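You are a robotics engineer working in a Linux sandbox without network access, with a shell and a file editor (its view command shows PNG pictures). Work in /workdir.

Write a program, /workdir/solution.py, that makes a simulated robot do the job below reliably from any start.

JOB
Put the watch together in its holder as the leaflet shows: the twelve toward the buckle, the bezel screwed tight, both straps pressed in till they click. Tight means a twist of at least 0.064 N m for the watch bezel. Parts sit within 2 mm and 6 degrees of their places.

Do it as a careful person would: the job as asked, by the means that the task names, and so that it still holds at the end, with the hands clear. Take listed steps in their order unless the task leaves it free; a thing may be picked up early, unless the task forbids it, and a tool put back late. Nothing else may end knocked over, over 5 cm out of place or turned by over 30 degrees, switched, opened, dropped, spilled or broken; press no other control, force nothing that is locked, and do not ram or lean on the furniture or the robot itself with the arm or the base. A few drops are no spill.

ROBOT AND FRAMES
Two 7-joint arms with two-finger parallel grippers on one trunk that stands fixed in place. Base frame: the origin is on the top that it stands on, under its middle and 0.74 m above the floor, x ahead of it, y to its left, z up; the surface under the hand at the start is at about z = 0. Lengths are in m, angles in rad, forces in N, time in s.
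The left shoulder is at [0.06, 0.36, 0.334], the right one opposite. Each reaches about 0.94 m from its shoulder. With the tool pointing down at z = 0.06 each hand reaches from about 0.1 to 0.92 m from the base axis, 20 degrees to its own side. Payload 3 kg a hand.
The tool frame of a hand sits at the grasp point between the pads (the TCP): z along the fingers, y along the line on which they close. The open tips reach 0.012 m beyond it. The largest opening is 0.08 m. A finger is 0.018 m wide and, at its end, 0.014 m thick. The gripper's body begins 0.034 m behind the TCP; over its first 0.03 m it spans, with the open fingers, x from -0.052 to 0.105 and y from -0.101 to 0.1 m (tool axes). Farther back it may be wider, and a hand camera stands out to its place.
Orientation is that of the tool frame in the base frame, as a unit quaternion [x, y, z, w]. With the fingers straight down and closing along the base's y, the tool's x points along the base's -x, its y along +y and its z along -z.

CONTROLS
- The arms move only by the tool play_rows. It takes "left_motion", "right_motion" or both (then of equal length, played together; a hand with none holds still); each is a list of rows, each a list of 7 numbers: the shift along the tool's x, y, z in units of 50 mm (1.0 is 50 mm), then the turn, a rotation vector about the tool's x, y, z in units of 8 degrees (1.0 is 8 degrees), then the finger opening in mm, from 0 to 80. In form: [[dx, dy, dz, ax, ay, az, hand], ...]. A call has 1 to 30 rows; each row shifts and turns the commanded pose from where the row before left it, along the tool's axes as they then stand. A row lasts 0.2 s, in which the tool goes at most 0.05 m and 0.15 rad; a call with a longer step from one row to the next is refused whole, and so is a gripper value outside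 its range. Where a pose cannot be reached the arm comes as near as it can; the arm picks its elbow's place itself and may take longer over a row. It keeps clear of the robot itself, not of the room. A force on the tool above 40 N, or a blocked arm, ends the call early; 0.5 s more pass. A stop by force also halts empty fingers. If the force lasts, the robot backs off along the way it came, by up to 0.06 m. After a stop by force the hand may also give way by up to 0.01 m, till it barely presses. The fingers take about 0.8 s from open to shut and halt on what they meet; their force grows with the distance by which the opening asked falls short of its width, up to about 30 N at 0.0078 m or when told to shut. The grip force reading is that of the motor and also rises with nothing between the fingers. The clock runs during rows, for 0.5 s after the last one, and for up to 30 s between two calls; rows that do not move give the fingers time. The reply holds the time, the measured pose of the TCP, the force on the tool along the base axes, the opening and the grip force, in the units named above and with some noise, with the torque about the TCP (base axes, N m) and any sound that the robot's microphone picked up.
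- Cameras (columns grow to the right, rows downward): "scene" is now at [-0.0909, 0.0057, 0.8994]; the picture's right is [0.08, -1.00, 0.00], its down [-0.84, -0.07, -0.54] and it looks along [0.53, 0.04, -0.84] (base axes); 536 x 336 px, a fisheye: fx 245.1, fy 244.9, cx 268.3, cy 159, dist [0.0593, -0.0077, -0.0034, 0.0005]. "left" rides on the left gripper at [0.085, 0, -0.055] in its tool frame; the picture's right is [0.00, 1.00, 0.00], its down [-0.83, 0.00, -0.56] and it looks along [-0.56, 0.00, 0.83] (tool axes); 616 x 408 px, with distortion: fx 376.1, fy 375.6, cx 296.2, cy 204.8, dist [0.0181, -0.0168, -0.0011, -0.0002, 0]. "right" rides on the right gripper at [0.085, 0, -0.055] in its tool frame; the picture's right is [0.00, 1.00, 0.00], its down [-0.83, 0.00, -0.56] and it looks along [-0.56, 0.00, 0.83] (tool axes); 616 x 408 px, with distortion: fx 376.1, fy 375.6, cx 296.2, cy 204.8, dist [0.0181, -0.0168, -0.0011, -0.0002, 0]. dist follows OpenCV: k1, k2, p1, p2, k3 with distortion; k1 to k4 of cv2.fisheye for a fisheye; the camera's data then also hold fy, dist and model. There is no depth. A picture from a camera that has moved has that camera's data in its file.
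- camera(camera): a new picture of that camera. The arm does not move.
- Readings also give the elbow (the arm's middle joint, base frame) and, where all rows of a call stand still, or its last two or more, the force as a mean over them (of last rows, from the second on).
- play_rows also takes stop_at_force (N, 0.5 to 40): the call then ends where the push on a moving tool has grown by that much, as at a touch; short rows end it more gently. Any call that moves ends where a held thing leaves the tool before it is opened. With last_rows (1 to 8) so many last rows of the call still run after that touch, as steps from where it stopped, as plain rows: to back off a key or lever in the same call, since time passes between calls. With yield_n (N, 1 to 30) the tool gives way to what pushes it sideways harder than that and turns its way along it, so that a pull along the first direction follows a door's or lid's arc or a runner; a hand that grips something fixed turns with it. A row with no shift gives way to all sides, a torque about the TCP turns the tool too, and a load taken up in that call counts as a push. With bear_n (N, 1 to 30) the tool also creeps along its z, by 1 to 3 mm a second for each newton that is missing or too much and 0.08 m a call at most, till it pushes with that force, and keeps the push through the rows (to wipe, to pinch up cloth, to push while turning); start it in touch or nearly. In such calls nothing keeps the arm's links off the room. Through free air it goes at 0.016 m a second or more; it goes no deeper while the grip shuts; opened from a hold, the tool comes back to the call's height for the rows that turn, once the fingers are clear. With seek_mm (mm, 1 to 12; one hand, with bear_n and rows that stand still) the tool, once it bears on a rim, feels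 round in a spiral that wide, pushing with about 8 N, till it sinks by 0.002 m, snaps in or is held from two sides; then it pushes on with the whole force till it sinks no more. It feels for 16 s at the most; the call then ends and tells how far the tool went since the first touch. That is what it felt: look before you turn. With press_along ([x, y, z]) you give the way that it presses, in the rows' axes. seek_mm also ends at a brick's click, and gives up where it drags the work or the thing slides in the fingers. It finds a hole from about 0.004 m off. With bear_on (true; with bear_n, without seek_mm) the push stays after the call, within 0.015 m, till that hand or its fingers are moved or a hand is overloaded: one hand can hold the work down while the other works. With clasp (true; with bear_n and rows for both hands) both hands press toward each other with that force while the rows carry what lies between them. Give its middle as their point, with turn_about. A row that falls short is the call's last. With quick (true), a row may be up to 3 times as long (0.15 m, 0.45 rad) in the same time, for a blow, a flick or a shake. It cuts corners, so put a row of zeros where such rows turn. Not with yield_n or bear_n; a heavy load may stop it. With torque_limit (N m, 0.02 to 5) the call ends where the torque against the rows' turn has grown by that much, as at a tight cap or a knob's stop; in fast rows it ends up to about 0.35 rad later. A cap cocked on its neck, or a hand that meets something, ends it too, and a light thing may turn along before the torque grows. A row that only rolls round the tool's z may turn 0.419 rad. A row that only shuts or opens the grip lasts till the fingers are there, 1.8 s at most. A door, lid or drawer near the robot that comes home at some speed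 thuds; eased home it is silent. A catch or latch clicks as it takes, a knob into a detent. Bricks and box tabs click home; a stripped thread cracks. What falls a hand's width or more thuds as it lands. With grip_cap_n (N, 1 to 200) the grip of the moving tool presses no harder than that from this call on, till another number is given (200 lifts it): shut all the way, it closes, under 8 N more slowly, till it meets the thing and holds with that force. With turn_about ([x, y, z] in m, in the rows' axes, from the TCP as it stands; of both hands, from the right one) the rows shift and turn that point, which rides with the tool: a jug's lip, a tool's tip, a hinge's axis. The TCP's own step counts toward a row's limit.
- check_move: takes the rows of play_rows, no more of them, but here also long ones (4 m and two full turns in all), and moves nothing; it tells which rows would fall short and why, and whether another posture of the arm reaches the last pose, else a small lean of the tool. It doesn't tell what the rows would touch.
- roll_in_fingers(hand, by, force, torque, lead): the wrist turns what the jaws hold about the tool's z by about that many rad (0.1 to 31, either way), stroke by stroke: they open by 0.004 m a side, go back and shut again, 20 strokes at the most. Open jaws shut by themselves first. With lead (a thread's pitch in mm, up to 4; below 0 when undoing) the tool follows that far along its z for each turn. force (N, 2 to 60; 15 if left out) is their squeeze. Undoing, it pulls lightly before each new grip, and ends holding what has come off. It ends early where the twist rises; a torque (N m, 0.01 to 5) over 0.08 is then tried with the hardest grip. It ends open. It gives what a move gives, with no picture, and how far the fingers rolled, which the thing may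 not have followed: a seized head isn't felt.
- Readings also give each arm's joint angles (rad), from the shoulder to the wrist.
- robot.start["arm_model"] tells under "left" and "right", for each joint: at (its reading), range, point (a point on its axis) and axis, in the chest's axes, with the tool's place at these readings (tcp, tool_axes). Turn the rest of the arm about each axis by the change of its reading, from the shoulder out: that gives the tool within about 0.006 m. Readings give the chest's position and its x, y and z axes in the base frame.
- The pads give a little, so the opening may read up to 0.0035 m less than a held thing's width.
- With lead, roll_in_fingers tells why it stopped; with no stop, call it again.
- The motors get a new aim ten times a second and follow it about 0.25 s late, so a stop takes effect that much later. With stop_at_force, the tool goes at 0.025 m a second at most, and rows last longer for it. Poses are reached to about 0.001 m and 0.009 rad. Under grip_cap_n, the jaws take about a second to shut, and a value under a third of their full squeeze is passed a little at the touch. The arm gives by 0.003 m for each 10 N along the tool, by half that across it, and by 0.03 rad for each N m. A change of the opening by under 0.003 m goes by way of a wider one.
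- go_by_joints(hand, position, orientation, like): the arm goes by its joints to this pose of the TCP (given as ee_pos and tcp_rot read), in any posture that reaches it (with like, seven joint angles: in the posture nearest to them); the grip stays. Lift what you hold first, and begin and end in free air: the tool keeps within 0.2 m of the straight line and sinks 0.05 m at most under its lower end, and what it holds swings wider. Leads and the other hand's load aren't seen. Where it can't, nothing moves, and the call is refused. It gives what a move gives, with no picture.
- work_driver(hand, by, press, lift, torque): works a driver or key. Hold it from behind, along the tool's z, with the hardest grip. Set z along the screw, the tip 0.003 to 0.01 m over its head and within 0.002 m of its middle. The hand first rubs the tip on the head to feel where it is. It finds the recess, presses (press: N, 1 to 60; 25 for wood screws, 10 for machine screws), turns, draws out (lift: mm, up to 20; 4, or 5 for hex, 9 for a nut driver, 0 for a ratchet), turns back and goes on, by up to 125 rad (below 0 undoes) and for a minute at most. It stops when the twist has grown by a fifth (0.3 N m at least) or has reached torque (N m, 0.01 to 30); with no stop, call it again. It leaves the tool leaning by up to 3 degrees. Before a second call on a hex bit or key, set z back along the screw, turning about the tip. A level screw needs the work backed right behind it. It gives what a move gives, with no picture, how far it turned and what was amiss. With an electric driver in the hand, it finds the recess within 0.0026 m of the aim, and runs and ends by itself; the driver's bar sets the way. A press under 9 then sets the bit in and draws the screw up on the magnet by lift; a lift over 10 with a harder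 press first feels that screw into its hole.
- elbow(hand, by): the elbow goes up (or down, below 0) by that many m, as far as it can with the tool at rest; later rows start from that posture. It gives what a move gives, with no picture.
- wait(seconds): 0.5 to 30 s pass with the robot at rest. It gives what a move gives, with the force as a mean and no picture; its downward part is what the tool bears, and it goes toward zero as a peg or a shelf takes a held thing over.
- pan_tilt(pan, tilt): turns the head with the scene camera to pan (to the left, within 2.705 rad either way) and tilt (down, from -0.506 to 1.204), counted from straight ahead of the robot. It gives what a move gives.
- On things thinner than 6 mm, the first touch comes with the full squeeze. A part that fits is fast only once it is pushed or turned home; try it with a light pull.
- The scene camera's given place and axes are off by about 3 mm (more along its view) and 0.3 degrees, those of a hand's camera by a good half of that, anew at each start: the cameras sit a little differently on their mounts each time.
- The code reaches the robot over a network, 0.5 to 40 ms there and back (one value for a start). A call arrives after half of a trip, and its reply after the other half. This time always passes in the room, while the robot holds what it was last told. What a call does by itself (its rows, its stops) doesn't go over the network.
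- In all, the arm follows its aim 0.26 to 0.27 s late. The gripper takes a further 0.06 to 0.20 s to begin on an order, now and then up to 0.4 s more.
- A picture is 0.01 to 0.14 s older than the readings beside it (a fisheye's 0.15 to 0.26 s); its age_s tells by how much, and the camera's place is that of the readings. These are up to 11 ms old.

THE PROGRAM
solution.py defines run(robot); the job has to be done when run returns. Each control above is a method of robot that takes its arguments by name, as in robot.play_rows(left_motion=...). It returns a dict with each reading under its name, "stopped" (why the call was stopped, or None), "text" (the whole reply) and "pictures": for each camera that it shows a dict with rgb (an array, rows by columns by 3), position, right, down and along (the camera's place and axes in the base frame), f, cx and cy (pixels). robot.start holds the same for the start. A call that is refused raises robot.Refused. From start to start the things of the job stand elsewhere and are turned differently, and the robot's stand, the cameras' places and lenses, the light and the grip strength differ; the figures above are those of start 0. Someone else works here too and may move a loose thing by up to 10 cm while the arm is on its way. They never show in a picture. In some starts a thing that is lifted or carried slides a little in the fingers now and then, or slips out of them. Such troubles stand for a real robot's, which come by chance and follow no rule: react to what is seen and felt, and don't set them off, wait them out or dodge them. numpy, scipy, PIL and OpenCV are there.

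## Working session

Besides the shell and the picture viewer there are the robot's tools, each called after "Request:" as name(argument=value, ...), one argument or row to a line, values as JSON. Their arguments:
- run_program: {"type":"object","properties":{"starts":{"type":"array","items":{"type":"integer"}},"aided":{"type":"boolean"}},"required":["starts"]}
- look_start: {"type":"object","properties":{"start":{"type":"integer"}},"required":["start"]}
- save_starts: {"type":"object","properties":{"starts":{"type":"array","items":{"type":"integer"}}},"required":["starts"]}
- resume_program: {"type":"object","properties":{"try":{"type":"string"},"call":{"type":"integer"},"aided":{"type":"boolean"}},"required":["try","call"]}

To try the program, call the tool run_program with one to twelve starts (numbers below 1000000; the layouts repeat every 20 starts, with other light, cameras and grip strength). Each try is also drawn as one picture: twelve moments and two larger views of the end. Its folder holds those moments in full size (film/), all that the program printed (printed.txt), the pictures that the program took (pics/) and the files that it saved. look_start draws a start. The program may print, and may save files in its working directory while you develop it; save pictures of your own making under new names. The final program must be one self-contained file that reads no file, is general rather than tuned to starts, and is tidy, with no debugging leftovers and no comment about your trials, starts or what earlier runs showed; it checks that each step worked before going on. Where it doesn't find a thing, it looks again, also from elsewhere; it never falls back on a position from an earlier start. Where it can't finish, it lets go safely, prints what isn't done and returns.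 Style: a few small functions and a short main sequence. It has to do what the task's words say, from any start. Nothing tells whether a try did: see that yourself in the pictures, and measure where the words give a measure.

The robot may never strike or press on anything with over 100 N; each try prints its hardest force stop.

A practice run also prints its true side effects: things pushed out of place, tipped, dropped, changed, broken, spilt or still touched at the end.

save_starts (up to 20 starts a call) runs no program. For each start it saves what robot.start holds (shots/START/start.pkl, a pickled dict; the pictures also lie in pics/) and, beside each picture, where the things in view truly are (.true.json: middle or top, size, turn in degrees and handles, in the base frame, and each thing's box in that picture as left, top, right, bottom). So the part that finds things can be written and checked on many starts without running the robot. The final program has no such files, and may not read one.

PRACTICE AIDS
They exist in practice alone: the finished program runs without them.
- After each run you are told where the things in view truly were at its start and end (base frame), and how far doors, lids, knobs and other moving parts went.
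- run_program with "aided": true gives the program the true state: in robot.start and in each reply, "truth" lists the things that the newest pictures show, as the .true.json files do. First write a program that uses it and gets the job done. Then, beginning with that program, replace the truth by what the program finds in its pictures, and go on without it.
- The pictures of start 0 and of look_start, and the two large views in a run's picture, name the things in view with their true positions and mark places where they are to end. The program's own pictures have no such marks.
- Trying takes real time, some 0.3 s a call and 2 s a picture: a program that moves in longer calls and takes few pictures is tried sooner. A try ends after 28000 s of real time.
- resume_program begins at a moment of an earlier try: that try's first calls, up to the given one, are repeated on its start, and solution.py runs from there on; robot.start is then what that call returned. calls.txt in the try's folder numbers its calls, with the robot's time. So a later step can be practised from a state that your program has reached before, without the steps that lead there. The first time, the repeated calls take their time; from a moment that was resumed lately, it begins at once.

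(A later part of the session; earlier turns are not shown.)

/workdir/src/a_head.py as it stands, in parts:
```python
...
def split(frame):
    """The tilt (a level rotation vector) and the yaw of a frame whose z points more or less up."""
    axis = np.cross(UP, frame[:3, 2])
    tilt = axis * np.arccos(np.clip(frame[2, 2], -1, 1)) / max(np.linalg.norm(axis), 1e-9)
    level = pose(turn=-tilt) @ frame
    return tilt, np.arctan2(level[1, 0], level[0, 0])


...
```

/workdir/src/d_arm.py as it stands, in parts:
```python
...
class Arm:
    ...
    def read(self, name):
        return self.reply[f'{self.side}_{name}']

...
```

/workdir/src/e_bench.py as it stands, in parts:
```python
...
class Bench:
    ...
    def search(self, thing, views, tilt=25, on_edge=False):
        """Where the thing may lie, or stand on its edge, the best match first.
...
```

```bash
cd /workdir; python dev/t70.py 071; cat dev/t70.py; cat dev/t66.py; cat dev/pv.py dev/ld.py
```

```text
071_start240 turned 721.0 land [[48, 1], [45, 1], [42, 0]] odd [] torque ['0.17'] mov yaw [-91]
071_start241 turned 720.0 land [[48, 0], [44, 0], [42, 0]] odd [] torque ['-0.01'] mov yaw [-115, -111, -111, -89, -87, -89]
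071_start243 turned 722.0 land [[47, 0], [44, 0], [42, 0]] odd [] torque ['0.24'] mov yaw [-115, -87, -88, -87, -89, -87, -85, -87]
071_start244 turned 721.0 land [[47, 1], [44, 1], [42, 0]] odd [] torque ['0.05'] mov yaw [-94, -95, -95]
071_start246 turned 720.0 land [[48, 1], [45, 1], [43, 1]] odd [] torque ['0.0'] mov yaw [-89, -91]
071_start248 turned 721.0 land [[47, 1], [44, 1], [42, 0]] odd [] torque ['0.14'] mov yaw [-115, -90]
071_start249 turned 720.0 land [[48, 1], [44, 1], [42, 0]] odd [] torque ['0.09'] mov yaw [-91]
071_start254 turned 721.0 land [[48, 1], [44, 1], [42, 0]] odd [] torque ['0.28'] mov yaw [-110, -90, -88, -88, -88]
071_start256 turned 721.0 land [[48, 1], [44, 1], [42, 0]] odd [('[659  780s]', [267.0, -1.0, 25.0, -88.0, 59.0]), ('[660  781s]', [271.0, -1.0, 23.0, -92.0, 48.0])] torque ['0.2'] mov yaw [-90, -90, -91, -93, -95]
071_start258 turned 721.0 land [[47, 1], [45, 1], [42, 0]] odd [] torque ['0.08'] mov yaw [-115, -91]
071_start259 turned 721.0 land [[52, 1], [47, 1], [43, 1]] odd [] torque ['0.11'] mov yaw [-97, -97, -89, -89, -89]
import re,glob,sys,numpy as np
for f in sorted(glob.glob(f'runs/{sys.argv[1]}*/log.txt')):
    L=open(f).read().split('\n')
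    idx=[i for i,l in enumerate(L) if '> screw_on' in l]
    if not idx: continue
    i0=idx[-1]
    i1=next((i for i in range(i0,len(L)) if '> pick_up buckle' in L[i] or 'last seen' in L[i]),len(L))
    it=next((i for i in range(i0,len(L)) if '> tighten' in L[i]),i1)
    def vec(l): return np.array(re.search(r'\[([-\d. ]+)\]\s*$',l)[1].split(),float)
    g=[(l[:11],vec(l)) for l in L[i0:i1] if 'truth watch glass' in l]
    m=[int(vec(l)[3]) for l in L[:i1] if 'truth watch movement' in l and vec(l)[2]<36]
    b=[vec(l) for l in L[i0:i1] if 'truth watch bezel' in l]
    yaws=[v[3] for v in b if v[2]<44]
    tot=sum(((a-c+30)%360-30) for a,c in zip(yaws,yaws[1:]))
    land=[vec(l)[[2,4]].astype(int).tolist() for l in L[i0:it] if 'truth watch bezel' in l][-3:]
    odd=[(t,v.tolist()) for t,v in g if v[2]>=42 or v[4]>1]
    tq=[re.search(r'\] \[[^\]]*, ([-\d.]+)\] 0\.0',l)[1] for l in L[it:i1] if 'play_rows  HEARD None' in l]
    print(f[5:-8],'turned',tot,'land',land,'odd',odd[:2],'torque',tq,'mov yaw',m)
import re,sys,glob
for r in sorted(glob.glob(f'/workdir/runs/{sys.argv[1]}*')):
    print('==',r); last={}
    for l in open(r+'/log.txt').read().split('\n'):
        m=re.search(r'truth (.*?) (\[.*)',l)
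        if m: last[m.group(1).split()[-1] if 'strap' not in m.group(1) else m.group(1).split()[0]]=m.group(2)
        m=re.search(r'> (topple|drag|shove|turn_over|coax|pick_up|nudge|lay_flat|tighten) (.*)',l)
        if m: print(l[:45].ljust(45), last.get(m.group(2).split()[0] if 'strap' in l else m.group(2).split()[-1],''))
        elif re.search(r'DROP|HEARD .*pop|40 N \(the reading H|left the tool HEARD',l): print(l[:110])
from ld import *
# usage: pv.py cols run:n,n,n run:n ...
t=[]
for a in sys.argv[2:]:
    run,ns=a.split(':'); S,view=shots(run); P=[i for i,s in enumerate(S) if 'pic' in s]
    for n in map(int,ns.split(',')):
        i=min(P,key=lambda i:abs(S[i]['n']-n)); im=S[i]['pic']['rgb'].copy(); cv2.putText(im,f"{run} {S[i]['n']}",(5,15),0,0.5,(255,255,0),1); t.append(im)
show(t,int(sys.argv[1]))
import sys, pickle, glob, time
exec(''.join(open(f'/workdir/src/{n}.py').read() for n in ('a_head','b_parts','c_view')))
np.set_printoptions(suppress=True, linewidth=200, precision=2)
STARTS = (20,24,34,43,51,66,79,90)
OFF = dict(case=(-0.05,0,.041),spacer=(-0.045,0.165,.0275),movement=(.015,.1,.028),glass=(.025,0,.025),rim=(.015,-.1,.025),bezel=(-.045,-.168,.0305),buckle=(0.079,-0.113,0.024),long=(0.079,0.111,0.024))
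def _hide(self, tool, opening):
    f = FINGER_HULL + [0, opening / 2, 0]
    self.clear = self.without(carried(f, tool)).without(carried(f * [1, -1, 1], tool)).clear
View.hide_fingers = _hide
def calib(s):
    v = View(s['pic'])
    seen, sc = fit(OPEN_PADS, [v], s['tool'], within(2.5, 0.2), rounds=40)
    return inverse(seen) @ v.frame, sc
def load(k):
    S = pickle.load(open(f'/workdir/runs/022_start{k}/data.pkl','rb'))
    mv=[t for t in [x for x in S if x['tag']=='survey'][0]['truth'] if t['name']=='watch movement'][0]['centre']
    B=np.array([round((mv[0]-0.0155)/0.0125)*0.0125+0.0005,mv[1]-0.1,0])
    M = {s['side']: calib(s)[0] for s in S if s['tag']=='start'}
    for s in S:
        if s['side']!='scene':
            s['view'] = View(s['pic']); s['view'].frame = s['tool'] @ M[s['side']]; s['view'].hide_fingers(s['tool'], s['opening'])
    return S, B
def u8(a): return np.clip(np.nan_to_num(a),0,255).astype(np.uint8)
def show(tiles, cols, name='/workdir/pics/z.png'):
    tiles = [u8(t) for t in tiles]
    while len(tiles)%cols: tiles.append(np.zeros_like(tiles[0]))
    cv2.imwrite(name, np.vstack([np.hstack(tiles[i:i+cols]) for i in range(0,len(tiles),cols)])[:,:,::-1])
def top(v, frame, half, res):
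    hx, hy = np.broadcast_to(half, 2)
    X, Y = np.meshgrid(np.arange(-hx, hx+res/2, res), -np.arange(-hy, hy+res/2, res))
    P = np.stack([X,Y,0*X],-1) @ frame[:3,:3].T + place(frame)
    return cv2.remap(v.picture['rgb'], v.pixels(P), None, cv2.INTER_CUBIC)
def draw(v, edges, frame, half=100, zoom=1.5):
    cam = place(inverse(frame) @ v.frame); P = edges[:,:3]-np.outer((np.sum((cam-edges[:,:3])*edges[:,3:6],1)>0)*edges[:,6], UP)
    uv = v.pixels(P @ frame[:3,:3].T + place(frame)); c = (uv.max(0)+uv.min(0))/2
    A = np.array([[zoom,0,half*zoom-zoom*c[0]],[0,zoom,half*zoom-zoom*c[1]]])
    im = cv2.warpAffine(v.picture['rgb']*(0.6+0.4*v.clear[...,None]), A, (int(2*half*zoom),)*2, flags=cv2.INTER_CUBIC); im = u8(im*1.2).copy()
    for q in uv: cv2.circle(im, tuple(np.round((A@[*q,1])*16).astype(int)), 12, (0,255,255), -1, cv2.LINE_AA, 4)
    return im
def desc(f, ref=np.zeros(3)):
    t, y = split(f); return np.r_[(place(f)-ref)*1000, t[:2]/DEG, y/DEG]
_M8 = None
def old(f):
    global _M8
    if _M8 is None:
        s = pickle.load(open('/workdir/shots/8/start.pkl','rb'))
        _M8 = calib(dict(pic=s['pictures']['right'], tool=pose(*s['right_ee_pos'],turn=Rotation.from_quat(s['right_tcp_rot']).as_rotvec())))[0]
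    S = pickle.load(open(f'/workdir/runs/{f}.pkl','rb'))
    for s in S:
        s['tool'] = pose(*s['pos'],turn=Rotation.from_quat(s['quat']).as_rotvec())
        s['view'] = View(s['pic']); s['view'].frame = s['tool'] @ _M8; s['view'].hide_fingers(s['tool'], s['opening'])
    return S
TRUE = dict(case=(-0.05,0,.041,-90),spacer=(-0.045,0.165,.023,0),movement=(.015,.1,.023,-115),rim=(.015,-.1,.023,0),bezel=(-.045,-.168,.023,0),buckle=(0.079,-0.068,0.021,-90),long=(0.079,0.0575,0.021,90),glass=(.025,0,.023,0))
def truef(B,tag): t=TRUE[tag]; return pose(*(B+t[:3]))@spin(t[3]*DEG)
EDG = dict(case=CASE,spacer=SPACER,movement=DIAL,rim=RIM,bezel=BEZEL,buckle=BUCKLE_STRAP,long=LONG_STRAP,glass=GLASS)
ORI = ('case','movement','buckle','long')
def shots(run):
    S = pickle.load(open(f'/workdir/runs/{run}/shots.pkl','rb'))
    for s in S:
        if 'pic' in s:
            p = dict(s['pic']); p['rgb'] = cv2.imdecode(p['rgb'], 1); s['pic'] = p
    def view(i):
        s = S[i]
        if 'view' not in s:
            v = View(s['pic']); v.frame = s['tool'] @ s['mount']; v.hide_fingers(s['tool'], s['opening']); s['view'] = v
        return s['view']
    return S, view
def samples(kind, tag, name='set.pkl', _c={}):
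    if name not in _c: _c[name] = pickle.load(open('/workdir/dev/'+name,'rb'))
    out=[]
    for o in _c[name]:
        if o[0]==kind and o[1]==tag:
            V=[]
            for p,f,tool,op in o[2]:
                p=dict(p); p['rgb']=cv2.imdecode(p['rgb'],1); v=View(p); v.frame=f; v.hide_fingers(tool,op); V.append(v)
            out.append((V,o[3],o[4]))
    return out
```

```bash
cd /workdir; grep -n "DROP glass" runs/071_start256/log.txt; awk '/DROP glass/{f=1} f' runs/071_start256/log.txt | grep -v CHECK | grep -v "settle" | cut -c1-190 | head -150
```

```text
161:[174  197s] DROP glass [236.6   0.4  76.1  -0.9  -0.2  89.8]
[174  197s] DROP glass [236.6   0.4  76.1  -0.9  -0.2  89.8]
[176  201s]     grip 48.0 0.0477 0.1 [1.1, -0.3, 0.6] [0.01, -0.01, 0.01] right [ 1.   0.2  0.1  2.7 -0.1  0.3 -0.4]
[176  201s] > feels_seated glass
[182  205s]   fit CASE [236.7  -0.5  41.3   0.    0.  -90.3] q=0.93 moved [-0.  -0.1  0.3] [ 0.  0.  0.] q0=0.93
[187  213s]     play_rows stopped in row 12 (right hand): TOUCH HEARD None [236.4  -0.7  51.6] [0.5, 0.0, 1.4] [0.02, 0.0, 0.03] 0.0002 [ 1.1  0.2  0.   2.7 -0.1  0.2 -0.4]
[187  213s]     feel right 1 calls, err [ 0.2  0.3 -1.3] at [236.4  -0.7  51.6  -0.1  -0.2  89.8] True
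[189  216s]     grip 60 0.06 0.0 [-0.4, -0.2, -0.3] [0.01, 0.01, -0.04] right [ 1.1  0.1  0.1  2.7 -0.   0.3 -0.4]
[189  216s] < feels_seated False
[189  216s] > nudge glass
[194  218s]   fit CASE [236.7  -0.3  40.8   0.    0.  -90.3] q=0.93 moved [ 0.   0.3 -0.4] [ 0.  0.  0.] q0=0.92
[199  226s]     feel right 1 calls, err [ 0.5  0.3  0.5] at [236.1  -0.4  53.5   0.2  -0.2  45. ] 
[204  233s]     grip 36 0.0348 0.1 [-0.9, 0.3, 0.6] [0.03, -0.02, 0.04] right [ 1.1  0.2 -0.   2.7 -0.   0.2  0.3]
[205  235s]     grip 50 0.0499 0.0 [-0.1, 0.5, 0.5] [-0.01, 0.0, 0.02] right [ 1.1  0.2 -0.   2.7 -0.   0.2  0.3]
[212  246s]     feel right 1 calls, err [ 0.3  0.4 -0.8] at [236.6  -0.8  54.8  -0.   -0.1 135.2] 
[214  250s]     grip 36 0.0347 0.0 [-0.3, 0.1, -0.4] [0.01, -0.02, 0.02] right [ 1.   0.2  0.1  2.7 -0.1  0.2 -1.1]
[215  251s]     grip 50 0.0501 0.0 [0.3, -0.6, -0.4] [0.04, 0.01, 0.04] right [ 1.   0.2  0.1  2.7 -0.1  0.2 -1.1]
[216  252s] > feels_seated glass
[221  256s]   fit CASE [236.7  -0.5  40.9   0.    0.  -90.4] q=0.93 moved [-0.  -0.2  0.1] [ 0.   0.  -0.1] q0=0.92
[225  263s]     play_rows stopped in row 11 (right hand): TOUCH HEARD None [236.   -0.2  51.5] [-0.2, 0.1, 0.3] [0.03, 0.06, 0.02] 0.0002 [ 1.1  0.2  0.   2.7 -0.1  0.2 -0.4]
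[225  263s]     feel right 1 calls, err [-0.3  0.7 -1.6] at [236.   -0.2  51.5  -0.2   0.   89.8] True
[227  266s]     grip 60 0.0599 0.0 [0.3, 0.2, 0.6] [-0.02, -0.02, -0.05] right [ 1.   0.1  0.1  2.7 -0.   0.3 -0.4]
[227  266s] < feels_seated False
[227  266s] > survey
[233  273s] > search glass
[233  273s] < search [237.9  49.5  27.1  -4.7 -36.2 -90.4] [257.  -48.2  15.8 -18.5 -61.9  57.1]
[238  278s]   fit GLASS [241.9  49.8  31.4   0.8 -44.6 -88.4] q=0.28 moved [ 4.   0.3  4.3] [ 3.7 -8.4  3.5] q0=0.13
[238  278s]   fit GLASS [241.2  51.8  28.5   3.4 -60.7 -87. ] q=0.30 moved [ 3.3  2.3  1.4] [  4.5 -24.5   5.7] q0=0.13
[243  282s]   fit GLASS [260.4 -48.9  17.1 -26.7 -62.6  53.3] q=0.31 moved [ 3.4 -0.8  1.3] [-3.4 -2.4 -5.4] q0=0.16
[243  282s]   fit GLASS [260.8 -49.   19.1 -27.7 -59.1  52.2] q=0.31 moved [ 3.8 -0.9  3.3] [-3.3  0.6 -7. ] q0=0.16
[243  282s] > search glass
[243  282s] < search [244.9  49.8  29.6  -3.5 -59.4 -92.6] [229.6  12.7  24.6  57.5 -14.3 -22.8]
[248  287s]         truth movement spacer ring [236.   0.  34. -91.   0.]
[248  287s]   fit GLASS [241.5  50.5  29.1   1.4 -57.2 -90.3] q=0.35 moved [-3.4  0.6 -0.5] [ 2.2  2.3  3.5] q0=0.18
[248  287s]   fit GLASS [239.9  54.6  19.7  -1.6 -68.9 -91.4] q=0.37 moved [-5.   4.7 -9.9] [ 0.4 -9.5  1.7] q0=0.18
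[248  287s] > survey
[254  295s] > search glass
[254  295s] < search [221.9 -18.   11.6  -5.6   8.2 -90.4] [232.9  15.6  26.3  26.6  10.3 -90.4]
[259  300s]   fit GLASS [216.8 -11.7  15.2 -11.9   6.6 -89.9] q=0.16 moved [-5.   6.3  3.6] [-6.2 -1.5  1. ] q0=-0.27
[259  300s]   fit GLASS [236.7  -0.   37.   -1.1   1.3 -90.4] q=1.00 moved [ 14.8  17.9  25.3] [ 4.5 -6.9  0. ] q0=-0.27
[259  300s] > nudge glass
[264  304s]   fit CASE [236.7  -0.3  41.    0.    0.  -90.4] q=0.93 moved [ 0.   0.2  0.1] [ 0.  0.  0.] q0=0.93
[268  311s]     feel right 1 calls, err [ 1.1  0.6 -0.1] at [235.5  -0.6  54.3  -0.2   0.2  45. ] 
[271  316s]     grip 36 0.0366 0.1 [-1.1, -0.4, -0.2] [0.01, -0.01, 0.0] right [ 1.3  0.2 -0.1  2.7  0.2  0.2  0.2]
[272  317s]     grip 50 0.0498 0.0 [0.7, 0.7, 0.3] [0.02, 0.0, -0.02] right [ 1.3  0.2 -0.1  2.7  0.2  0.2  0.2]
[276  325s]     feel right 1 calls, err [ 0.8 -0.3  0.6] at [237.5  -0.7  53.6   0.1  -0.4 134.8] 
[288  339s]     grip 36 0.0344 0.1 [-0.7, 0.3, 0.2] [-0.05, -0.04, -0.02] right [ 1.1  0.2 -0.   2.7 -0.   0.2 -1.2]
[289  340s]     grip 50 0.0496 0.0 [-0.3, 0.3, -0.4] [0.01, 0.03, -0.01] right [ 1.1  0.2 -0.   2.7 -0.   0.2 -1.2]
[290  341s] > feels_seated glass
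[295  345s]   fit CASE [236.6  -0.4  41.2   0.    0.  -90.3] q=0.93 moved [-0.1 -0.1  0.1] [ 0.   0.   0.1] q0=0.93
[298  351s]     play_rows stopped in row 11 (right hand): TOUCH HEARD None [236.6  -1.7  51.6] [0.3, -0.4, -0.2] [0.02, 0.02, -0.01] 0.0001 [ 1.2  0.2 -0.1  2.7  0.1  0.2 -0.5]
[298  351s]     feel right 1 calls, err [ 1.3  0.  -1.4] at [236.6  -1.7  51.6   0.1  -0.1  90.2] True
[300  353s]     grip 60 0.0595 0.1 [-0.1, -0.1, -1.0] [0.02, -0.03, 0.01] right [ 1.2  0.1 -0.1  2.7  0.   0.3 -0.5]
[300  353s] < feels_seated False
[300  353s] > survey
[306  361s] > search glass
[306  361s] < search [242.   50.9  25.4  -5.1 -58.7 -90.3] [ 254.2 -160.2   34.5   10.4    7.4  -90.3]
[311  366s]   fit GLASS [240.8  52.3  26.2  -0.1 -59.8 -87.9] q=0.34 moved [-1.2  1.4  0.8] [ 2.1 -0.9  3.6] q0=0.20
[311  366s]   fit GLASS [240.   55.2  19.1  -2.6 -70.1 -88.6] q=0.37 moved [-1.9  4.3 -6.3] [  0.4 -11.3   2.3] q0=0.20
[313  371s] > come
[314  374s]     left [ 0.9 -0.3  0.   2.3  0.   1.1 -0.7]
[319  378s]   fit GLASS [ 244.3 -162.5   24.8   -0.8   -2.6  -90.5] q=0.48 moved [-9.9 -2.3 -9.7] [-11.2 -10.   -0.4] q0=0.12
[319  378s]   fit GLASS [ 243.6 -163.8   22.    -4.9   -3.9  -90.3] q=0.51 moved [-10.5  -3.6 -12.5] [-15.3 -11.4  -0.1] q0=0.12
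[319  378s] > search glass
[319  378s] < search [ 212.1   13.8   24.9  -32.7  -41.9 -130.4] [ 253.4 -161.1   18.3   31.2  -45.7  -52.4]
[324  384s]   fit GLASS [ 216.6   12.3   26.8  -31.9  -60.5 -125.2] q=0.24 moved [ 4.5 -1.6  1.9] [ -4.6 -15.2   7.7] q0=-0.01
[324  384s]   fit GLASS [ 232.9    3.1   38.3   63.3   58.4   42.3] q=0.62 moved [ 20.8 -10.8  13.5] [-29.7 -28.1  -8.1] q0=-0.01
[324  384s] > survey
[327  390s] > come
[328  392s]     right [ 0.9 -0.3  0.   2.3 -0.   1.1 -0.7]
[333  397s] > search glass
[333  397s] < search [247.4 -15.9  26.1  -6.8 -65.  -90.3] [224.2 -14.4  16.3  -6.    7.1 -90.3]
[338  403s]   fit GLASS [250.8 -11.1  30.2  -9.  -68.3 -91.2] q=0.36 moved [ 3.4  4.8  4.1] [-1.  -3.5 -1.3] q0=0.05
[338  403s]   fit GLASS [ 241.1   -6.4   36.1  -23.   -21.6 -102.2] q=0.52 moved [-6.3  9.5 10.1] [ -5.   39.4 -19.7] q0=0.05
[343  405s]   fit GLASS [228.4 -14.1  15.6   3.1   7.6 -90.9] q=0.15 moved [ 4.2  0.3 -0.7] [ 9.   0.4 -1.2] q0=-0.14
[343  405s]   fit GLASS [235.8  -2.4  32.4 -22.9   7.7 -89.2] q=0.58 moved [ 11.6  12.   16.1] [-16.8   0.9   2. ] q0=-0.14
[343  405s] > search glass
[343  405s] < search [ 295.4 -111.     1.3  -54.7   30.4  146.9] [247.5 -16.1  26.1  -6.4 -65.3 -84. ]
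[345  412s] > come
[346  414s]     left [ 0.9 -0.3 -0.   2.3 -0.   1.1 -0.7]
[351  418s]   fit GLASS [ 299.7 -102.4   12.9  -42.4   32.4  143.1] q=0.61 moved [  4.3   8.6  11.6] [ 9.8 -1.9 -5.9] q0=0.14
[351  418s]   fit GLASS [300.7 -99.5  17.8 -25.5   1.1 153.2] q=0.84 moved [  5.4  11.5  16.5] [ 31.3 -23.8  10.7] q0=0.14
[351  418s] > pick_up glass
[354  419s]   fit GLASS [301.  -99.2  17.7 -25.5   1.1 153.2] q=0.83 moved [ 0.2  0.2 -0.1] [ 0. -0. -0.] q0=0.83
[355  423s]     feel left 1 calls, err [ 0.3 -0.9  0.9] at [299.9 -97.6  30.4   0.2   0.  -83.4] 
[358  427s]     grip 0 0.0332 11.5 [0.3, 0.2, 0.6] [0.0, 0.12, -0.01] left [ 1.   0.5  0.1  2.3 -0.1  0.3 -0.3]
[359  428s]     play_rows stopped in row 2 (left hand): TOUCH HEARD None [300.7 -97.3  31.6] [-1.0, 0.6, 0.7] [-0.02, -0.1, 0.01] 0.0332 [ 1.   0.5  0.1  2.3 -0.1  0.3 -0.3]
[359  428s]         truth watch movement [236.   0.  34. -90.   0.]
[359  428s]         truth watch board [286.  -1.  18. -90.   0.]
[359  428s]     feel left 1 calls, err [ 0.1 -0.1  9.8] at [300.7 -97.3  31.6   0.2   0.  -83.4] True
[360  429s]     grip 48.0 0.0477 0.1 [-0.4, 0.0, -0.3] [0.05, 0.01, 0.05] left [ 1.   0.5  0.1  2.3 -0.1  0.3 -0.3]
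[361  430s] > feels_seated glass
[367  435s]   fit CASE [236.5  -0.2  40.9   0.    0.  -90.3] q=0.95 moved [-0.2  0.2 -0.2] [ 0.  0. -0.] q0=0.93
[373  444s]     play_rows stopped in row 11 (left hand): TOUCH HEARD None [236.6  -0.   51.7] [-0.4, 0.5, 1.2] [-0.04, 0.03, 0.01] 0.0002 [ 1.   0.3  0.1  2.7 -0.2  0.2 -0.3]
[373  444s]     feel left 1 calls, err [ 0.2  0.1 -1.8] at [236.6  -0.   51.7   0.1  -0.2 -90.1] True
[375  446s]     grip 60 0.0597 0.0 [0.4, -0.4, -0.1] [-0.01, 0.01, 0.0] left [ 0.9  0.1  0.2  2.7 -0.1  0.3 -0.4]
[375  446s] < feels_seated False
[380  449s]   fit GLASS [300.7 -99.5  17.4 -26.5  -0.  153.6] q=0.75 moved [ 1.1  0.  -0.6] [-1.  -0.9  0.5] q0=0.61
[380  449s] > drag glass
[381  449s] > way_out glass
[381  449s] < way_out [ 0.  0.] [-4.5  8.9] [-8.9 17.9] [-13.4  26.8] [-17.9  35.8] [-22.4  44.7] [-26.8  53.7]
[384  457s]     play_rows stopped in row 21 (left hand): TOUCH HEARD None [ 300.7 -102.3   36.7] [0.2, 0.3, -0.2] [0.04, -0.02, 0.03] 0.0 [ 1.   0.5  0.1  2.3 -0.1  0.4  0. ]
[384  457s]     feel left 1 calls, err [ -1.9  -1.  -24.8] at [ 300.7 -102.3   36.7   -0.1   -0.1  -63.4] True
[386  465s] > feels_seated glass
[392  469s]   fit CASE [236.5  -0.2  41.    0.    0.  -90.3] q=0.94 moved [ 0.1  0.   0.1] [ 0.  0. -0.] q0=0.95
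[395  475s]     play_rows stopped in row 11 (left hand): TOUCH HEARD None [236.2  -0.7  51.3] [-0.6, 0.4, 0.2] [0.0, 0.0, -0.01] 0.0 [ 1.   0.3  0.1  2.7 -0.2  0.2 -0.3]
[395  475s]         truth open watch case [234.   0.  35. -90.   0.]
[395  475s]     feel left 1 calls, err [-0.5 -0.3 -1.3] at [236.2  -0.7  51.3  -0.3  -0.2 -89.7] True
[397  477s]     grip 60 0.0598 0.0 [-0.1, 0.1, 0.0] [0.0, -0.01, 0.03] left [ 0.9  0.1  0.2  2.7 -0.1  0.3 -0.4]
[397  477s] < feels_seated False
[402  480s]   fit GLASS [281.4 -69.4  10.2   4.8   1.   26.6] q=0.09 moved [-4.8  1.  -7.2] [ 4.8  1.  -0. ] q0=-0.10
[402  480s]   fit GLASS [267.4 -71.6   7.1  16.1  16.2  26.6] q=0.24 moved [-18.7  -1.2 -10.3] [16.1 16.2 -0. ] q0=-0.10
[402  480s] > search glass
[402  480s] < search [ 242.4 -205.3   -1.9   11.8   -2.1  -90.3] [ 296.2 -111.     7.4   -0.4    1.3  -90.3]
[407  484s]   fit GLASS [ 244.4 -210.8    0.1   11.1   -9.1  -91.1] q=0.06 moved [ 2.  -5.4  2. ] [-0.6 -6.8 -1.5] q0=-0.23
[407  484s]   fit GLASS [ 236.9 -213.5    9.7   64.7   -0.7  -89.2] q=0.52 moved [-5.5 -8.2 11.6] [ 52.8   0.4   2. ] q0=-0.23
[412  487s]   fit GLASS [ 300.6 -100.4   16.6  -10.1   -1.4  -90.2] q=0.83 moved [  4.3  10.6   9.2] [-9.7 -2.6  0.2] q0=0.14
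[412  487s] > pick_up glass
[415  489s]   fit GLASS [ 300.3 -100.8   16.7  -10.1   -1.4  -90.2] q=0.81 moved [-0.3 -0.4  0.1] [-0.  0. -0.] q0=0.82
[416  493s]     feel left 1 calls, err [-0.   1.6  0.6] at [ 302.3 -101.1   23.2    0.4    0.1  -90.4] 
[421  499s]     grip 0 0.0336 12.3 [0.5, -0.4, 0.0] [0.0, -0.15, 0.1] left [ 0.9  0.5  0.1  2.3 -0.2  0.3 -0.4]
[422  500s]     play_rows stopped in row 2 (left hand): TOUCH HEARD None [ 300.6 -101.3   23.5] [-0.5, 0.8, -0.2] [0.0, -0.12, 0.01] 0.0335 [ 0.9  0.5  0.1  2.3 -0.2  0.3 -0.4]
[422  500s]     feel left 1 calls, err [ 0.1 -0.3 10.5] at [ 300.6 -101.3   23.5    0.4    0.1  -90.5] True
[423  501s]     grip 48.0 0.0475 0.1 [0.6, -0.1, -0.4] [0.02, 0.0, -0.01] left [ 0.9  0.5  0.1  2.3 -0.2  0.4 -0.4]
[424  503s] > feels_seated glass
[430  507s]   fit CASE [236.4   0.1  40.8   0.    0.  -90.5] q=0.95 moved [-0.2  0.3 -0.2] [ 0.   0.  -0.2] q0=0.92
[433  513s]     play_rows stopped in row 11 (left hand): TOUCH HEARD None [235.3  -0.6  51.6] [0.0, 1.0, 0.1] [0.01, 0.0, 0.01] 0.0 [ 0.9  0.3  0.2  2.7 -0.2  0.2 -0.3]
[433  513s]     feel left 1 calls, err [-0.7 -1.1 -1.8] at [235.3  -0.6  51.6  -0.2  -0.1 -89.8] True
[435  515s]     grip 60 0.0597 0.0 [-0.2, -0.2, 0.0] [-0.01, 0.02, 0.0] left [ 0.9  0.1  0.2  2.7 -0.1  0.3 -0.4]
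[435  515s] < feels_seated False
[440  518s]   fit GLASS [ 300.8 -100.    16.7  -10.6   -0.1  -90.4] q=0.81 moved [ 0.2  0.2  0.5] [-0.5  1.2 -0.2] q0=0.83
[440  518s] > pick_up glass
[443  520s]   fit GLASS [ 299.8 -100.1   16.7  -10.6   -0.1  -90.4] q=0.81 moved [-1.  -0.1  0. ] [ 0. -0. -0.] q0=0.79
[444  524s]     feel left 1 calls, err [ 0.5 -1.8  0.8] at [ 299.  -100.2   23.    -0.2    0.1  -90.3] 
[446  527s]     grip 0 0.0334 11.6 [0.4, 0.1, 0.3] [0.05, 0.17, -0.06] left [ 0.9  0.5  0.1  2.3 -0.2  0.3 -0.3]
[447  528s]     play_rows stopped in row 2 (left hand): TOUCH HEARD None [300.6 -99.9  23.9] [-0.9, 0.8, 0.8] [0.01, 0.2, -0.08] 0.0334 [ 0.9  0.5  0.1  2.3 -0.2  0.3 -0.3]
[447  528s]     feel left 1 calls, err [ 0.  -0.2 10. ] at [300.6 -99.9  23.9  -0.1   0.1 -90.3] True
[448  529s]     grip 48.0 0.0476 0.1 [0.2, 0.5, -0.3] [-0.03, 0.02, 0.0] left [ 0.9  0.5  0.1  2.3 -0.2  0.3 -0.3]
[449  531s] > feels_seated glass
[455  534s]   fit CASE [236.1   0.2  40.8   0.    0.  -90.4] q=0.95 moved [-0.3  0.1  0.1] [ 0.   0.   0.1] q0=0.93
[459  541s]     play_rows stopped in row 11 (left hand): TOUCH HEARD None [ 236.1    0.7   51.7] [0.2, 0.3, 0.7] [-0.01, -0.05, -0.01] 0.0002 [ 0.9  0.3  0.2  2.7 -0.2  0.2 -0.3]
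[459  541s]     feel left 1 calls, err [ 0.5  0.  -1.9] at [236.1   0.7  51.7   0.1   0.2 -89.8] True
[461  544s]     grip 60 0.0596 0.0 [-0.3, -0.7, 0.6] [0.0, 0.03, 0.02] left [ 0.8  0.1  0.3  2.7 -0.1  0.3 -0.4]
[461  544s] < feels_seated False
[466  547s]   fit GLASS [300.2 -99.7  16.6 -14.4  -0.4 -90.4] q=0.79 moved [-0.3  0.3 -0.1] [-3.8 -0.3  0. ] q0=0.80
[466  547s] > pick_up glass
[469  548s]   fit GLASS [300.2 -99.7  16.6 -14.4  -0.4 -90.4] q=0.81 moved [-0.   0.1 -0. ] [ 0.  0. -0.] q0=0.81
[470  552s]     feel left 1 calls, err [ 0.7  2.   0.3] at [ 302.3 -100.1   23.2    0.2   -0.   -90.3] 
[472  555s]     grip 0 0.0338 12.5 [-0.4, 0.2, 0.0] [-0.03, -0.15, 0.06] left [ 0.9  0.5  0.2  2.3 -0.3  0.3 -0.3]
[473  556s]     play_rows stopped in row 2 (left hand): TOUCH HEARD None [300.3 -99.9  22.7] [-0.4, 0.9, 0.8] [0.01, 0.17, -0.09] 0.0338 [ 0.9  0.5  0.2  2.3 -0.3  0.3 -0.3]
[473  556s]         truth watch board [286.   1.  18. -90.   0.]
```

```bash
cd /workdir; awk '/DROP glass/{f=1} f' runs/071_start256/log.txt | grep -v CHECK | grep -E "feels_seated|truth watch glass|truth dial|truth watch bezel|> |feel (left|right).*236\.|DROP" | cut -c1-170 | tail -n +48 | head -100; tail -14 runs/071_start256/log.txt
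```

```text
[485  570s]         truth dial rim [ 235.    1.   38. -162.  180.]
[486  571s] < feels_seated False
[491  574s] > drag glass
[492  574s] > way_out glass
[498  592s] > feels_seated glass
[509  606s] < feels_seated False
[514  610s] > pick_up glass
[523  622s] > feels_seated glass
[534  634s] < feels_seated False
[539  637s] > pick_up glass
[548  649s]         truth watch glass [266.  -1.  25. -89.  61.]
[548  649s]         truth watch bezel [ 240. -166.   27.  -91.    0.]
[550  652s] > feels_seated glass
[560  663s]     feel left 1 calls, err [ 0.   0.5 -1.7] at [236.7   1.5  51.6  -0.1   0.1 -89.9] True
[562  666s] < feels_seated False
[567  668s] > pick_up glass
[576  681s] > feels_seated glass
[586  692s]     feel left 1 calls, err [ 0.7  0.9 -2.2] at [236.9   2.3  51.7  -0.1  -0.1 -90.2] True
[588  694s] < feels_seated True
[593  698s] > pick_up bezel
[607  714s]         truth watch bezel [ 241. -166.   38.  -90.    0.]
[607  714s] > screw_on bezel
[608  715s]         truth watch bezel [ 241. -166.   65.  -90.    0.]
[609  718s]         truth watch bezel [ 238. -103.   24.  -91.   29.]
[609  718s] DROP bezel [237.5 -67.7  75.   -0.1   0.4 -90. ]
[617  727s] > search bezel
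[622  731s] > pick_up bezel
[626  736s]     feel left 1 calls, err [-0.8 -0.6 -0. ] at [ 236.6 -103.6   32.6    0.     0.2  -90.6] 
[630  742s]         truth watch bezel [ 238. -101.   34.  -91.   29.]
[630  742s] > lay_flat bezel
[630  742s] > lay_down
[631  743s]         truth watch bezel [ 238. -102.   67.  -91.   29.]
[633  745s]         truth watch bezel [308. -49.  67. -91.  29.]
[634  751s]         truth watch bezel [308. -48.  14. -92.   2.]
[635  752s]         truth watch bezel [308. -48.  13. -92.   0.]
[642  757s] > pick_up bezel
[648  767s]         truth watch bezel [309. -48.  23. -92.   0.]
[648  767s] > screw_on bezel
[649  768s]         truth watch bezel [308. -48.  65. -92.   0.]
[650  770s]         truth watch bezel [237.   3.  68. -92.   2.]
[652  772s]         truth watch bezel [237.   2.  53. -92.   2.]
[653  773s]         truth watch bezel [236.   2.  48. -92.   1.]
[659  780s]         truth watch glass [267.  -1.  25. -88.  59.]
[659  780s]         truth watch bezel [236.   3.  44. -92.   1.]
[659  780s]     feel left 1 calls, err [ 0.1 -0.1  0.3] at [236.3   0.8  54.7   1.2   0.4 -90.3] 
[660  781s]         truth dial rim [ 236.    3.   38. -162.  180.]
[660  781s]         truth watch glass [271.  -1.  23. -92.  48.]
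[660  781s]         truth watch bezel [236.   3.  42. -92.   0.]
[660  781s] > tighten bezel
[667  790s]         truth dial rim [ 236.    1.   38. -164.  180.]
[668  795s]         truth watch bezel [ 236.    1.   42.  128.    0.]
[673  809s]         truth watch glass [272.  -2.  22. -90.  46.]
[673  809s]         truth watch bezel [236.   1.  41. -13.   0.]
[679  824s]         truth watch bezel [ 236.    1.   41. -153.    0.]
[685  839s]         truth watch bezel [ 236.    1.   40.   67.    0.]
[689  852s]         truth watch bezel [236.   1.  40. -73.   0.]
[696  864s]         truth watch bezel [236.   1.  40. -89.   0.]
[697  866s]         truth watch bezel [236.   1.  40. -93.   0.]
[699  868s] > looks_seated bezel
[705  872s]   fit CASE [236.3   1.5  40.9   0.    0.  -91.1] q=0.90 moved [ 0.2 -0.1  0.4] [ 0.   0.  -0.6] q0=0.82
[705  872s]   fit BEZEL [236.4   1.4  35.7   0.    0.  -91.1] q=0.89 moved [ 0.1 -0.1 -0.2] [ 0.  0.  0.] q0=0.89
[705  872s] < looks_seated True
last seen
   movement spacer ring: [236.   2.  34. -91.   0.]
   watch movement: [236.   1.  34. -95.   0.]
   watch bezel: [236.   1.  40. -93.   0.]
   buckle strap: [ 365. -112.   24.  -90.    0.]
   long watch strap: [366. 112.  23. -90.   0.]
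   watch board: [286.   2.  18. -90.   0.]
   open watch case: [234.   1.  35. -91.   0.]
   dial rim: [ 236.    1.   38. -165.  180.]
   watch glass: [272.  -2.  22. -89.  45.]
   cloth basket: [ 423. -500.   40.  -90.    0.]
```

```bash
cd /workdir; for s in 249 259; do echo == $s; cat runs/071_start$s/printed.txt | uniq -c; grep -E "fit GLASS.*q=(0\.[6-9]|1)|DROP|truth watch glass|40 N" runs/071_start$s/log.txt | cut -c1-130 | head -40; done
```

```text
== 249
      1 DROP glass
      1 glass: it slipped out of the fingers
      2 glass: it is caught on something
      1 DROP bezel
      1 bezel: it slipped out of the fingers
      1 The watch is together.
      1 calls 437 robot s 587 real s 721
[101  114s]   fit GLASS [313.   50.2  22.1   1.2  -0.5 -89.9] q=0.95 moved [ 0.1 -0.   1. ] [ 1.5 -3.5 -0.1] q0=0.85
[104  116s]   fit GLASS [313.1  50.   22.1   1.2  -0.5 -89.9] q=0.95 moved [ 0.1 -0.2 -0. ] [ 0.  0.  0.] q0=0.94
[109  125s]         truth watch glass [313.  50.  34. -90.   1.]
[110  127s]         truth watch glass [313.  50.  70. -90.   1.]
[111  129s]         truth watch glass [293.  51.  19. -91. 149.]
[111  129s] DROP glass [237.9  50.5  76.   -1.1   0.3  90.4]
[198  250s]   fit GLASS [302.9 -49.8  15.   26.6   1.1 -89.8] q=0.90 moved [  5.6  11.2  14.5] [26.4  1.  -0. ] q0=-0.01
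[201  252s]   fit GLASS [302.9 -49.9  14.9  26.6   1.1 -89.8] q=0.89 moved [ 0.  -0.1 -0. ] [-0. -0.  0.] q0=0.90
[224  281s]   fit GLASS [303.  -50.4  15.3  31.3  -2.  -90.5] q=0.89 moved [ 0.2 -0.5  0.7] [ 4.7 -2.6 -1.4] q0=0.86
[227  282s]   fit GLASS [302.4 -50.5  15.2  31.3  -2.  -90.5] q=0.83 moved [-0.6 -0.1 -0.1] [ 0.  0.  0.] q0=0.76
[250  310s]   fit GLASS [302.4 -50.4  14.9  27.4   2.2 -89.6] q=0.90 moved [ 0.2  0.1 -0.4] [-3.7  3.4  1.9] q0=0.90
[276  349s]   fit GLASS [293.   50.9  17.1  -5.  -29.4 -83.3] q=0.93 moved [  7.7  12.1   2.2] [ 19.7 -13.   12.4] q0=0.15
[279  352s]   fit GLASS [292.5  51.1  16.8  -5.  -29.4 -83.3] q=0.87 moved [-0.5  0.3 -0.3] [-0.  0. -0.] q0=0.85
[282  359s]         truth watch glass [292.  52.  28. -90. 150.]
[283  361s]         truth watch glass [292.  52.  71. -90. 150.]
[285  362s]         truth watch glass [307. 102.  72. -90. 150.]
[286  369s]         truth watch glass [307. 102.  19. -90. 151.]
[287  370s]         truth watch glass [310. 101.  10. -88. 180.]
[304  388s]   fit GLASS [310.1 101.1   8.6   1.5  -0.9 -83.3] q=0.81 moved [ 1.8 -0.6  0.6] [ 1.5 -0.9  0. ] q0=0.28
[307  390s]   fit GLASS [310.1 101.3   8.6   1.5  -0.9 -83.3] q=0.84 moved [-0.   0.1  0. ] [-0.  0.  0.] q0=0.84
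[311  398s]         truth watch glass [310. 102.  10. -91. 179.]
[312  400s]         truth watch glass [310. 102.  20. -91. 179.]
[313  401s]         truth watch glass [311. 103.  65. -91. 179.]
[314  403s]         truth watch glass [237.  50.  64. -98. 179.]
[315  403s]   fit GLASS IN HAND q=0.85 moved [-1.2  0.1 -0.5] [ 0.3  1.4 -0. ] q0=0.48
[316  404s]         truth watch glass [238.  50.  52. -98. 180.]
[317  406s]         truth watch glass [238.  50.  47. -98. 179.]
[318  407s]         truth watch glass [238.  50.  43. -98. 180.]
[319  408s]         truth watch glass [238.  50.  40. -98. 180.]
[348  446s] DROP bezel [237.5  20.7  76.8  -0.2  -0.  -89.8]
== 259
      1 DROP movement
      1 movement: it slipped out of the fingers
      1 DROP glass
      1 glass: it slipped out of the fingers
      6 glass: it is caught on something
      1 The watch is together.
      1 calls 557 robot s 694 real s 839
[ 57   72s] DROP movement [196.7  11.9  76.7  -0.5  -1.  101.9]
[133  155s]   fit GLASS [262.8   0.   22.5  -1.4  -1.2 -90.1] q=0.95 moved [ 0.1 -0.1  0.7] [-1.6 -4.3  0.1] q0=0.86
[136  156s]   fit GLASS [262.5   0.   22.5  -1.4  -1.2 -90.1] q=0.86 moved [-0.2 -0.  -0. ] [-0. -0. -0.] q0=0.86
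[140  164s]         truth watch glass [263.  -1.  35. -90.   0.]
[141  166s]         truth watch glass [263.  -2.  70. -90.   0.]
[142  168s]         truth watch glass [240.   1.  18. -90.  27.]
[142  168s] DROP glass [202.5   1.5  75.3   1.1   0.7 -90.2]
[167  192s]   fit GLASS [ 252.  -100.2   18.    -0.5   -6.4  -89.9] q=0.81 moved [-1.2 16.3  9.3] [ 0.5 -6.2  0.1] q0=0.05
[170  194s]   fit GLASS [ 252.1 -100.8   18.    -0.5   -6.4  -89.9] q=0.77 moved [ 0.2 -0.5  0. ] [ 0. -0. -0.] q0=0.75
[196  224s]   fit GLASS [252.3 -99.8  16.9  -7.6  -1.5 -90.5] q=0.86 moved [-0.5  0.2 -0.7] [-7.   4.8 -0.8] q0=0.74
[199  226s]   fit GLASS [252.  -99.8  16.8  -7.6  -1.5 -90.5] q=0.82 moved [-0.3 -0.  -0. ] [-0.  0.  0.] q0=0.86
[223  255s]   fit GLASS [252.4 -99.5  17.   -7.7  -2.  -90.5] q=0.86 moved [-0.3  0.1  0.7] [-0.2 -0.5  0.1] q0=0.85
[226  256s]   fit GLASS [252.1 -99.6  17.   -7.7  -2.  -90.5] q=0.82 moved [-0.3 -0.1  0. ] [ 0.  0.  0.] q0=0.85
[245  281s]         truth watch glass [239.   2.  18. -92.  27.]
[251  285s]   fit GLASS [252.2 -97.8  17.3  -9.6  -1.1 -90.6] q=0.81 moved [-0.1  0.8  0.2] [-2.   1.  -0.2] q0=0.87
[277  323s]   fit GLASS [252.9 -99.6  17.7   4.8   4.  -89.5] q=0.86 moved [-3.9 10.7  8.6] [-4.5  7.3  0.9] q0=0.07
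[280  325s]   fit GLASS [ 252.6 -100.5   17.7    4.8    4.   -89.5] q=0.92 moved [-0.3 -0.9 -0.1] [-0. -0. -0.] q0=0.76
[303  352s]   fit GLASS [253.1 -99.3  17.7   4.8   3.8 -89.5] q=0.86 moved [ 0.8  0.1  0.3] [-0.1 -0.1 -0. ] q0=0.77
[306  354s]   fit GLASS [ 252.9 -100.1   17.7    4.8    3.8  -89.5] q=0.90 moved [-0.2 -0.8 -0.1] [-0.  0.  0.] q0=0.79
[310  362s]         truth watch glass [239.   4.  18. -91.  27.]
[329  382s]   fit GLASS [253.4 -99.   18.    4.2   4.4 -89.5] q=0.84 moved [ 0.9  0.3  0.5] [-0.6  0.5  0.1] q0=0.71
[332  383s]   fit GLASS [252.9 -99.4  18.    4.2   4.4 -89.5] q=0.90 moved [-0.5 -0.4  0. ] [-0.  0. -0.] q0=0.78
[356  411s]   fit GLASS [254.3 -98.6  18.1   5.    3.9 -89.5] q=0.84 moved [ 0.5 -0.   0.7] [ 0.7 -0.4 -0.1] q0=0.75
[361  427s]     TEXT play_rows stopped in row 28 (left hand): the force on the tool passed its limit at 40 N (the readings are fro
[361  427s]     play_rows stopped in row 28 (left hand): the force on the tool passed its limit at 40 N (the reading HEARD None [ 
[406  474s]   fit GLASS [240.3   3.9  16.4  -4.5 -25.8 -89.9] q=0.95 moved [-0.  -0.5  0. ] [-0.6 -1.2 -0.2] q0=0.94
[409  477s]   fit GLASS [240.2   4.2  16.3  -4.5 -25.8 -89.9] q=0.91 moved [-0.1  0.3 -0.1] [ 0. -0.  0.] q0=0.90
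[413  486s]         truth watch glass [240.   2.  18. -91.  27.]
[414  487s]         truth watch glass [240.   3.  28. -91.  27.]
[415  488s]         truth watch glass [241.   4.  70. -91.  27.]
[417  491s]         truth watch glass [258.  49.  71. -46.  28.]
[419  493s]         truth watch glass [259.  52.  71. -46.  28.]
[420  499s]         truth watch glass [260.  51.  18. -47.  23.]
[421  500s]         truth watch glass [262.  52.  10. -46.   0.]
[438  517s]   fit GLASS [261.8  51.8   8.2  -2.3  -1.  -44.8] q=0.90 moved [ 2.  -0.9  0.3] [-2.3 -1.  -0. ] q0=0.30
[441  519s]   fit GLASS [262.   51.9   8.2  -2.3  -1.  -44.8] q=0.85 moved [ 0.2  0.2 -0. ] [-0. -0.  0.] q0=0.84
[444  527s]         truth watch glass [262.  50.  11. -51.   1.]
[445  528s]         truth watch glass [263.  50.  21. -51.   1.]
[446  530s]         truth watch glass [263.  50.  65. -51.   1.]
[447  532s]         truth watch glass [187.   1.  64. -96.   3.]
```

```bash
cd /workdir; cat > dev/t71.py <<'EOF'
import re,glob,numpy as np
rows=[]
for f in sorted(glob.glob('runs/0[5-7]*/log.txt')):
    L=open(f).read().split('\n')
    g=None
    for i,l in enumerate(L):
        if 'truth watch glass' in l:
            g=np.array(re.search(r'\[([-\d. ]+)\]\s*$',l)[1].split(),float)
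        if '< feels_seated' in l:
            j=next((j for j in range(i,max(i-8,0),-1) if '    feel ' in L[j]),None)
            if j is None: continue
            m=re.search(r'err \[(.*?)\] at \[(.*?)\] ?(True)?',L[j])
            err=np.array(m[1].split(),float); at=np.array(m[2].split(),float)
            seated = g is not None and abs(g[2]-40)<=1 and np.hypot(*(g[:2]-at[:2]))<4 and (g[4]<3 or g[4]>177)
            rows.append((f[5:-8],seated,round(-err[2]-3,1),at[2],bool(m[3]),'True' in l, None if g is None else g.tolist()))
s=[r for r in rows if r[1]]; u=[r for r in rows if not r[1]]
print(len(s),len(u))
print('seated',np.percentile([r[2] for r in s],[0,1,5,50,95,99,100]),np.percentile([r[3] for r in s],[0,1,5,50,95,99,100]), sum(not r[4] for r in s))
print('low seated',[r for r in s if r[2]<0 or r[2]>1.5 or not r[4]])
print('unseated',sorted(r[2] for r in u))
print([r for r in u if -1<r[2]<2])
print('no touch',[r for r in u if not r[4]])
EOF
python dev/t71.py
```

```text
66 34
seated [0.3   0.43  0.525 0.85  1.3   1.84  2.1  ] [53.5   53.565 53.7   53.8   54.    54.745 55.2  ] 0
low seated [('057_start94', np.True_, np.float64(1.7), np.float64(54.5), True, False, [239.0, 201.0, 41.0, -89.0, 1.0]), ('070_start222', np.True_, np.float64(2.1), np.float64(55.2), True, False, [238.0, 0.0, 40.0, -90.0, 0.0])]
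unseated [np.float64(-1.8), np.float64(-1.7), np.float64(-1.7), np.float64(-1.7), np.float64(-1.7), np.float64(-1.7), np.float64(-1.6), np.float64(-1.6), np.float64(-1.6), np.float64(-1.5), np.float64(-1.5), np.float64(-1.5), np.float64(-1.5), np.float64(-1.4), np.float64(-1.4), np.float64(-1.4), np.float64(-1.4), np.float64(-1.4), np.float64(-1.3), np.float64(-1.3), np.float64(-1.3), np.float64(-1.2), np.float64(-1.2), np.float64(-1.2), np.float64(-1.2), np.float64(-1.1), np.float64(-1.1), np.float64(-1.0), np.float64(-1.0), np.float64(-0.8), np.float64(1.8), np.float64(2.0), np.float64(2.3), np.float64(2.6)]
[('071_start243', np.False_, np.float64(1.8), np.float64(54.9), True, False, [188.0, 98.0, 41.0, -91.0, 4.0]), ('071_start256', np.False_, np.float64(-0.8), np.float64(51.7), True, True, [266.0, -1.0, 25.0, -89.0, 61.0])]
no touch []
```

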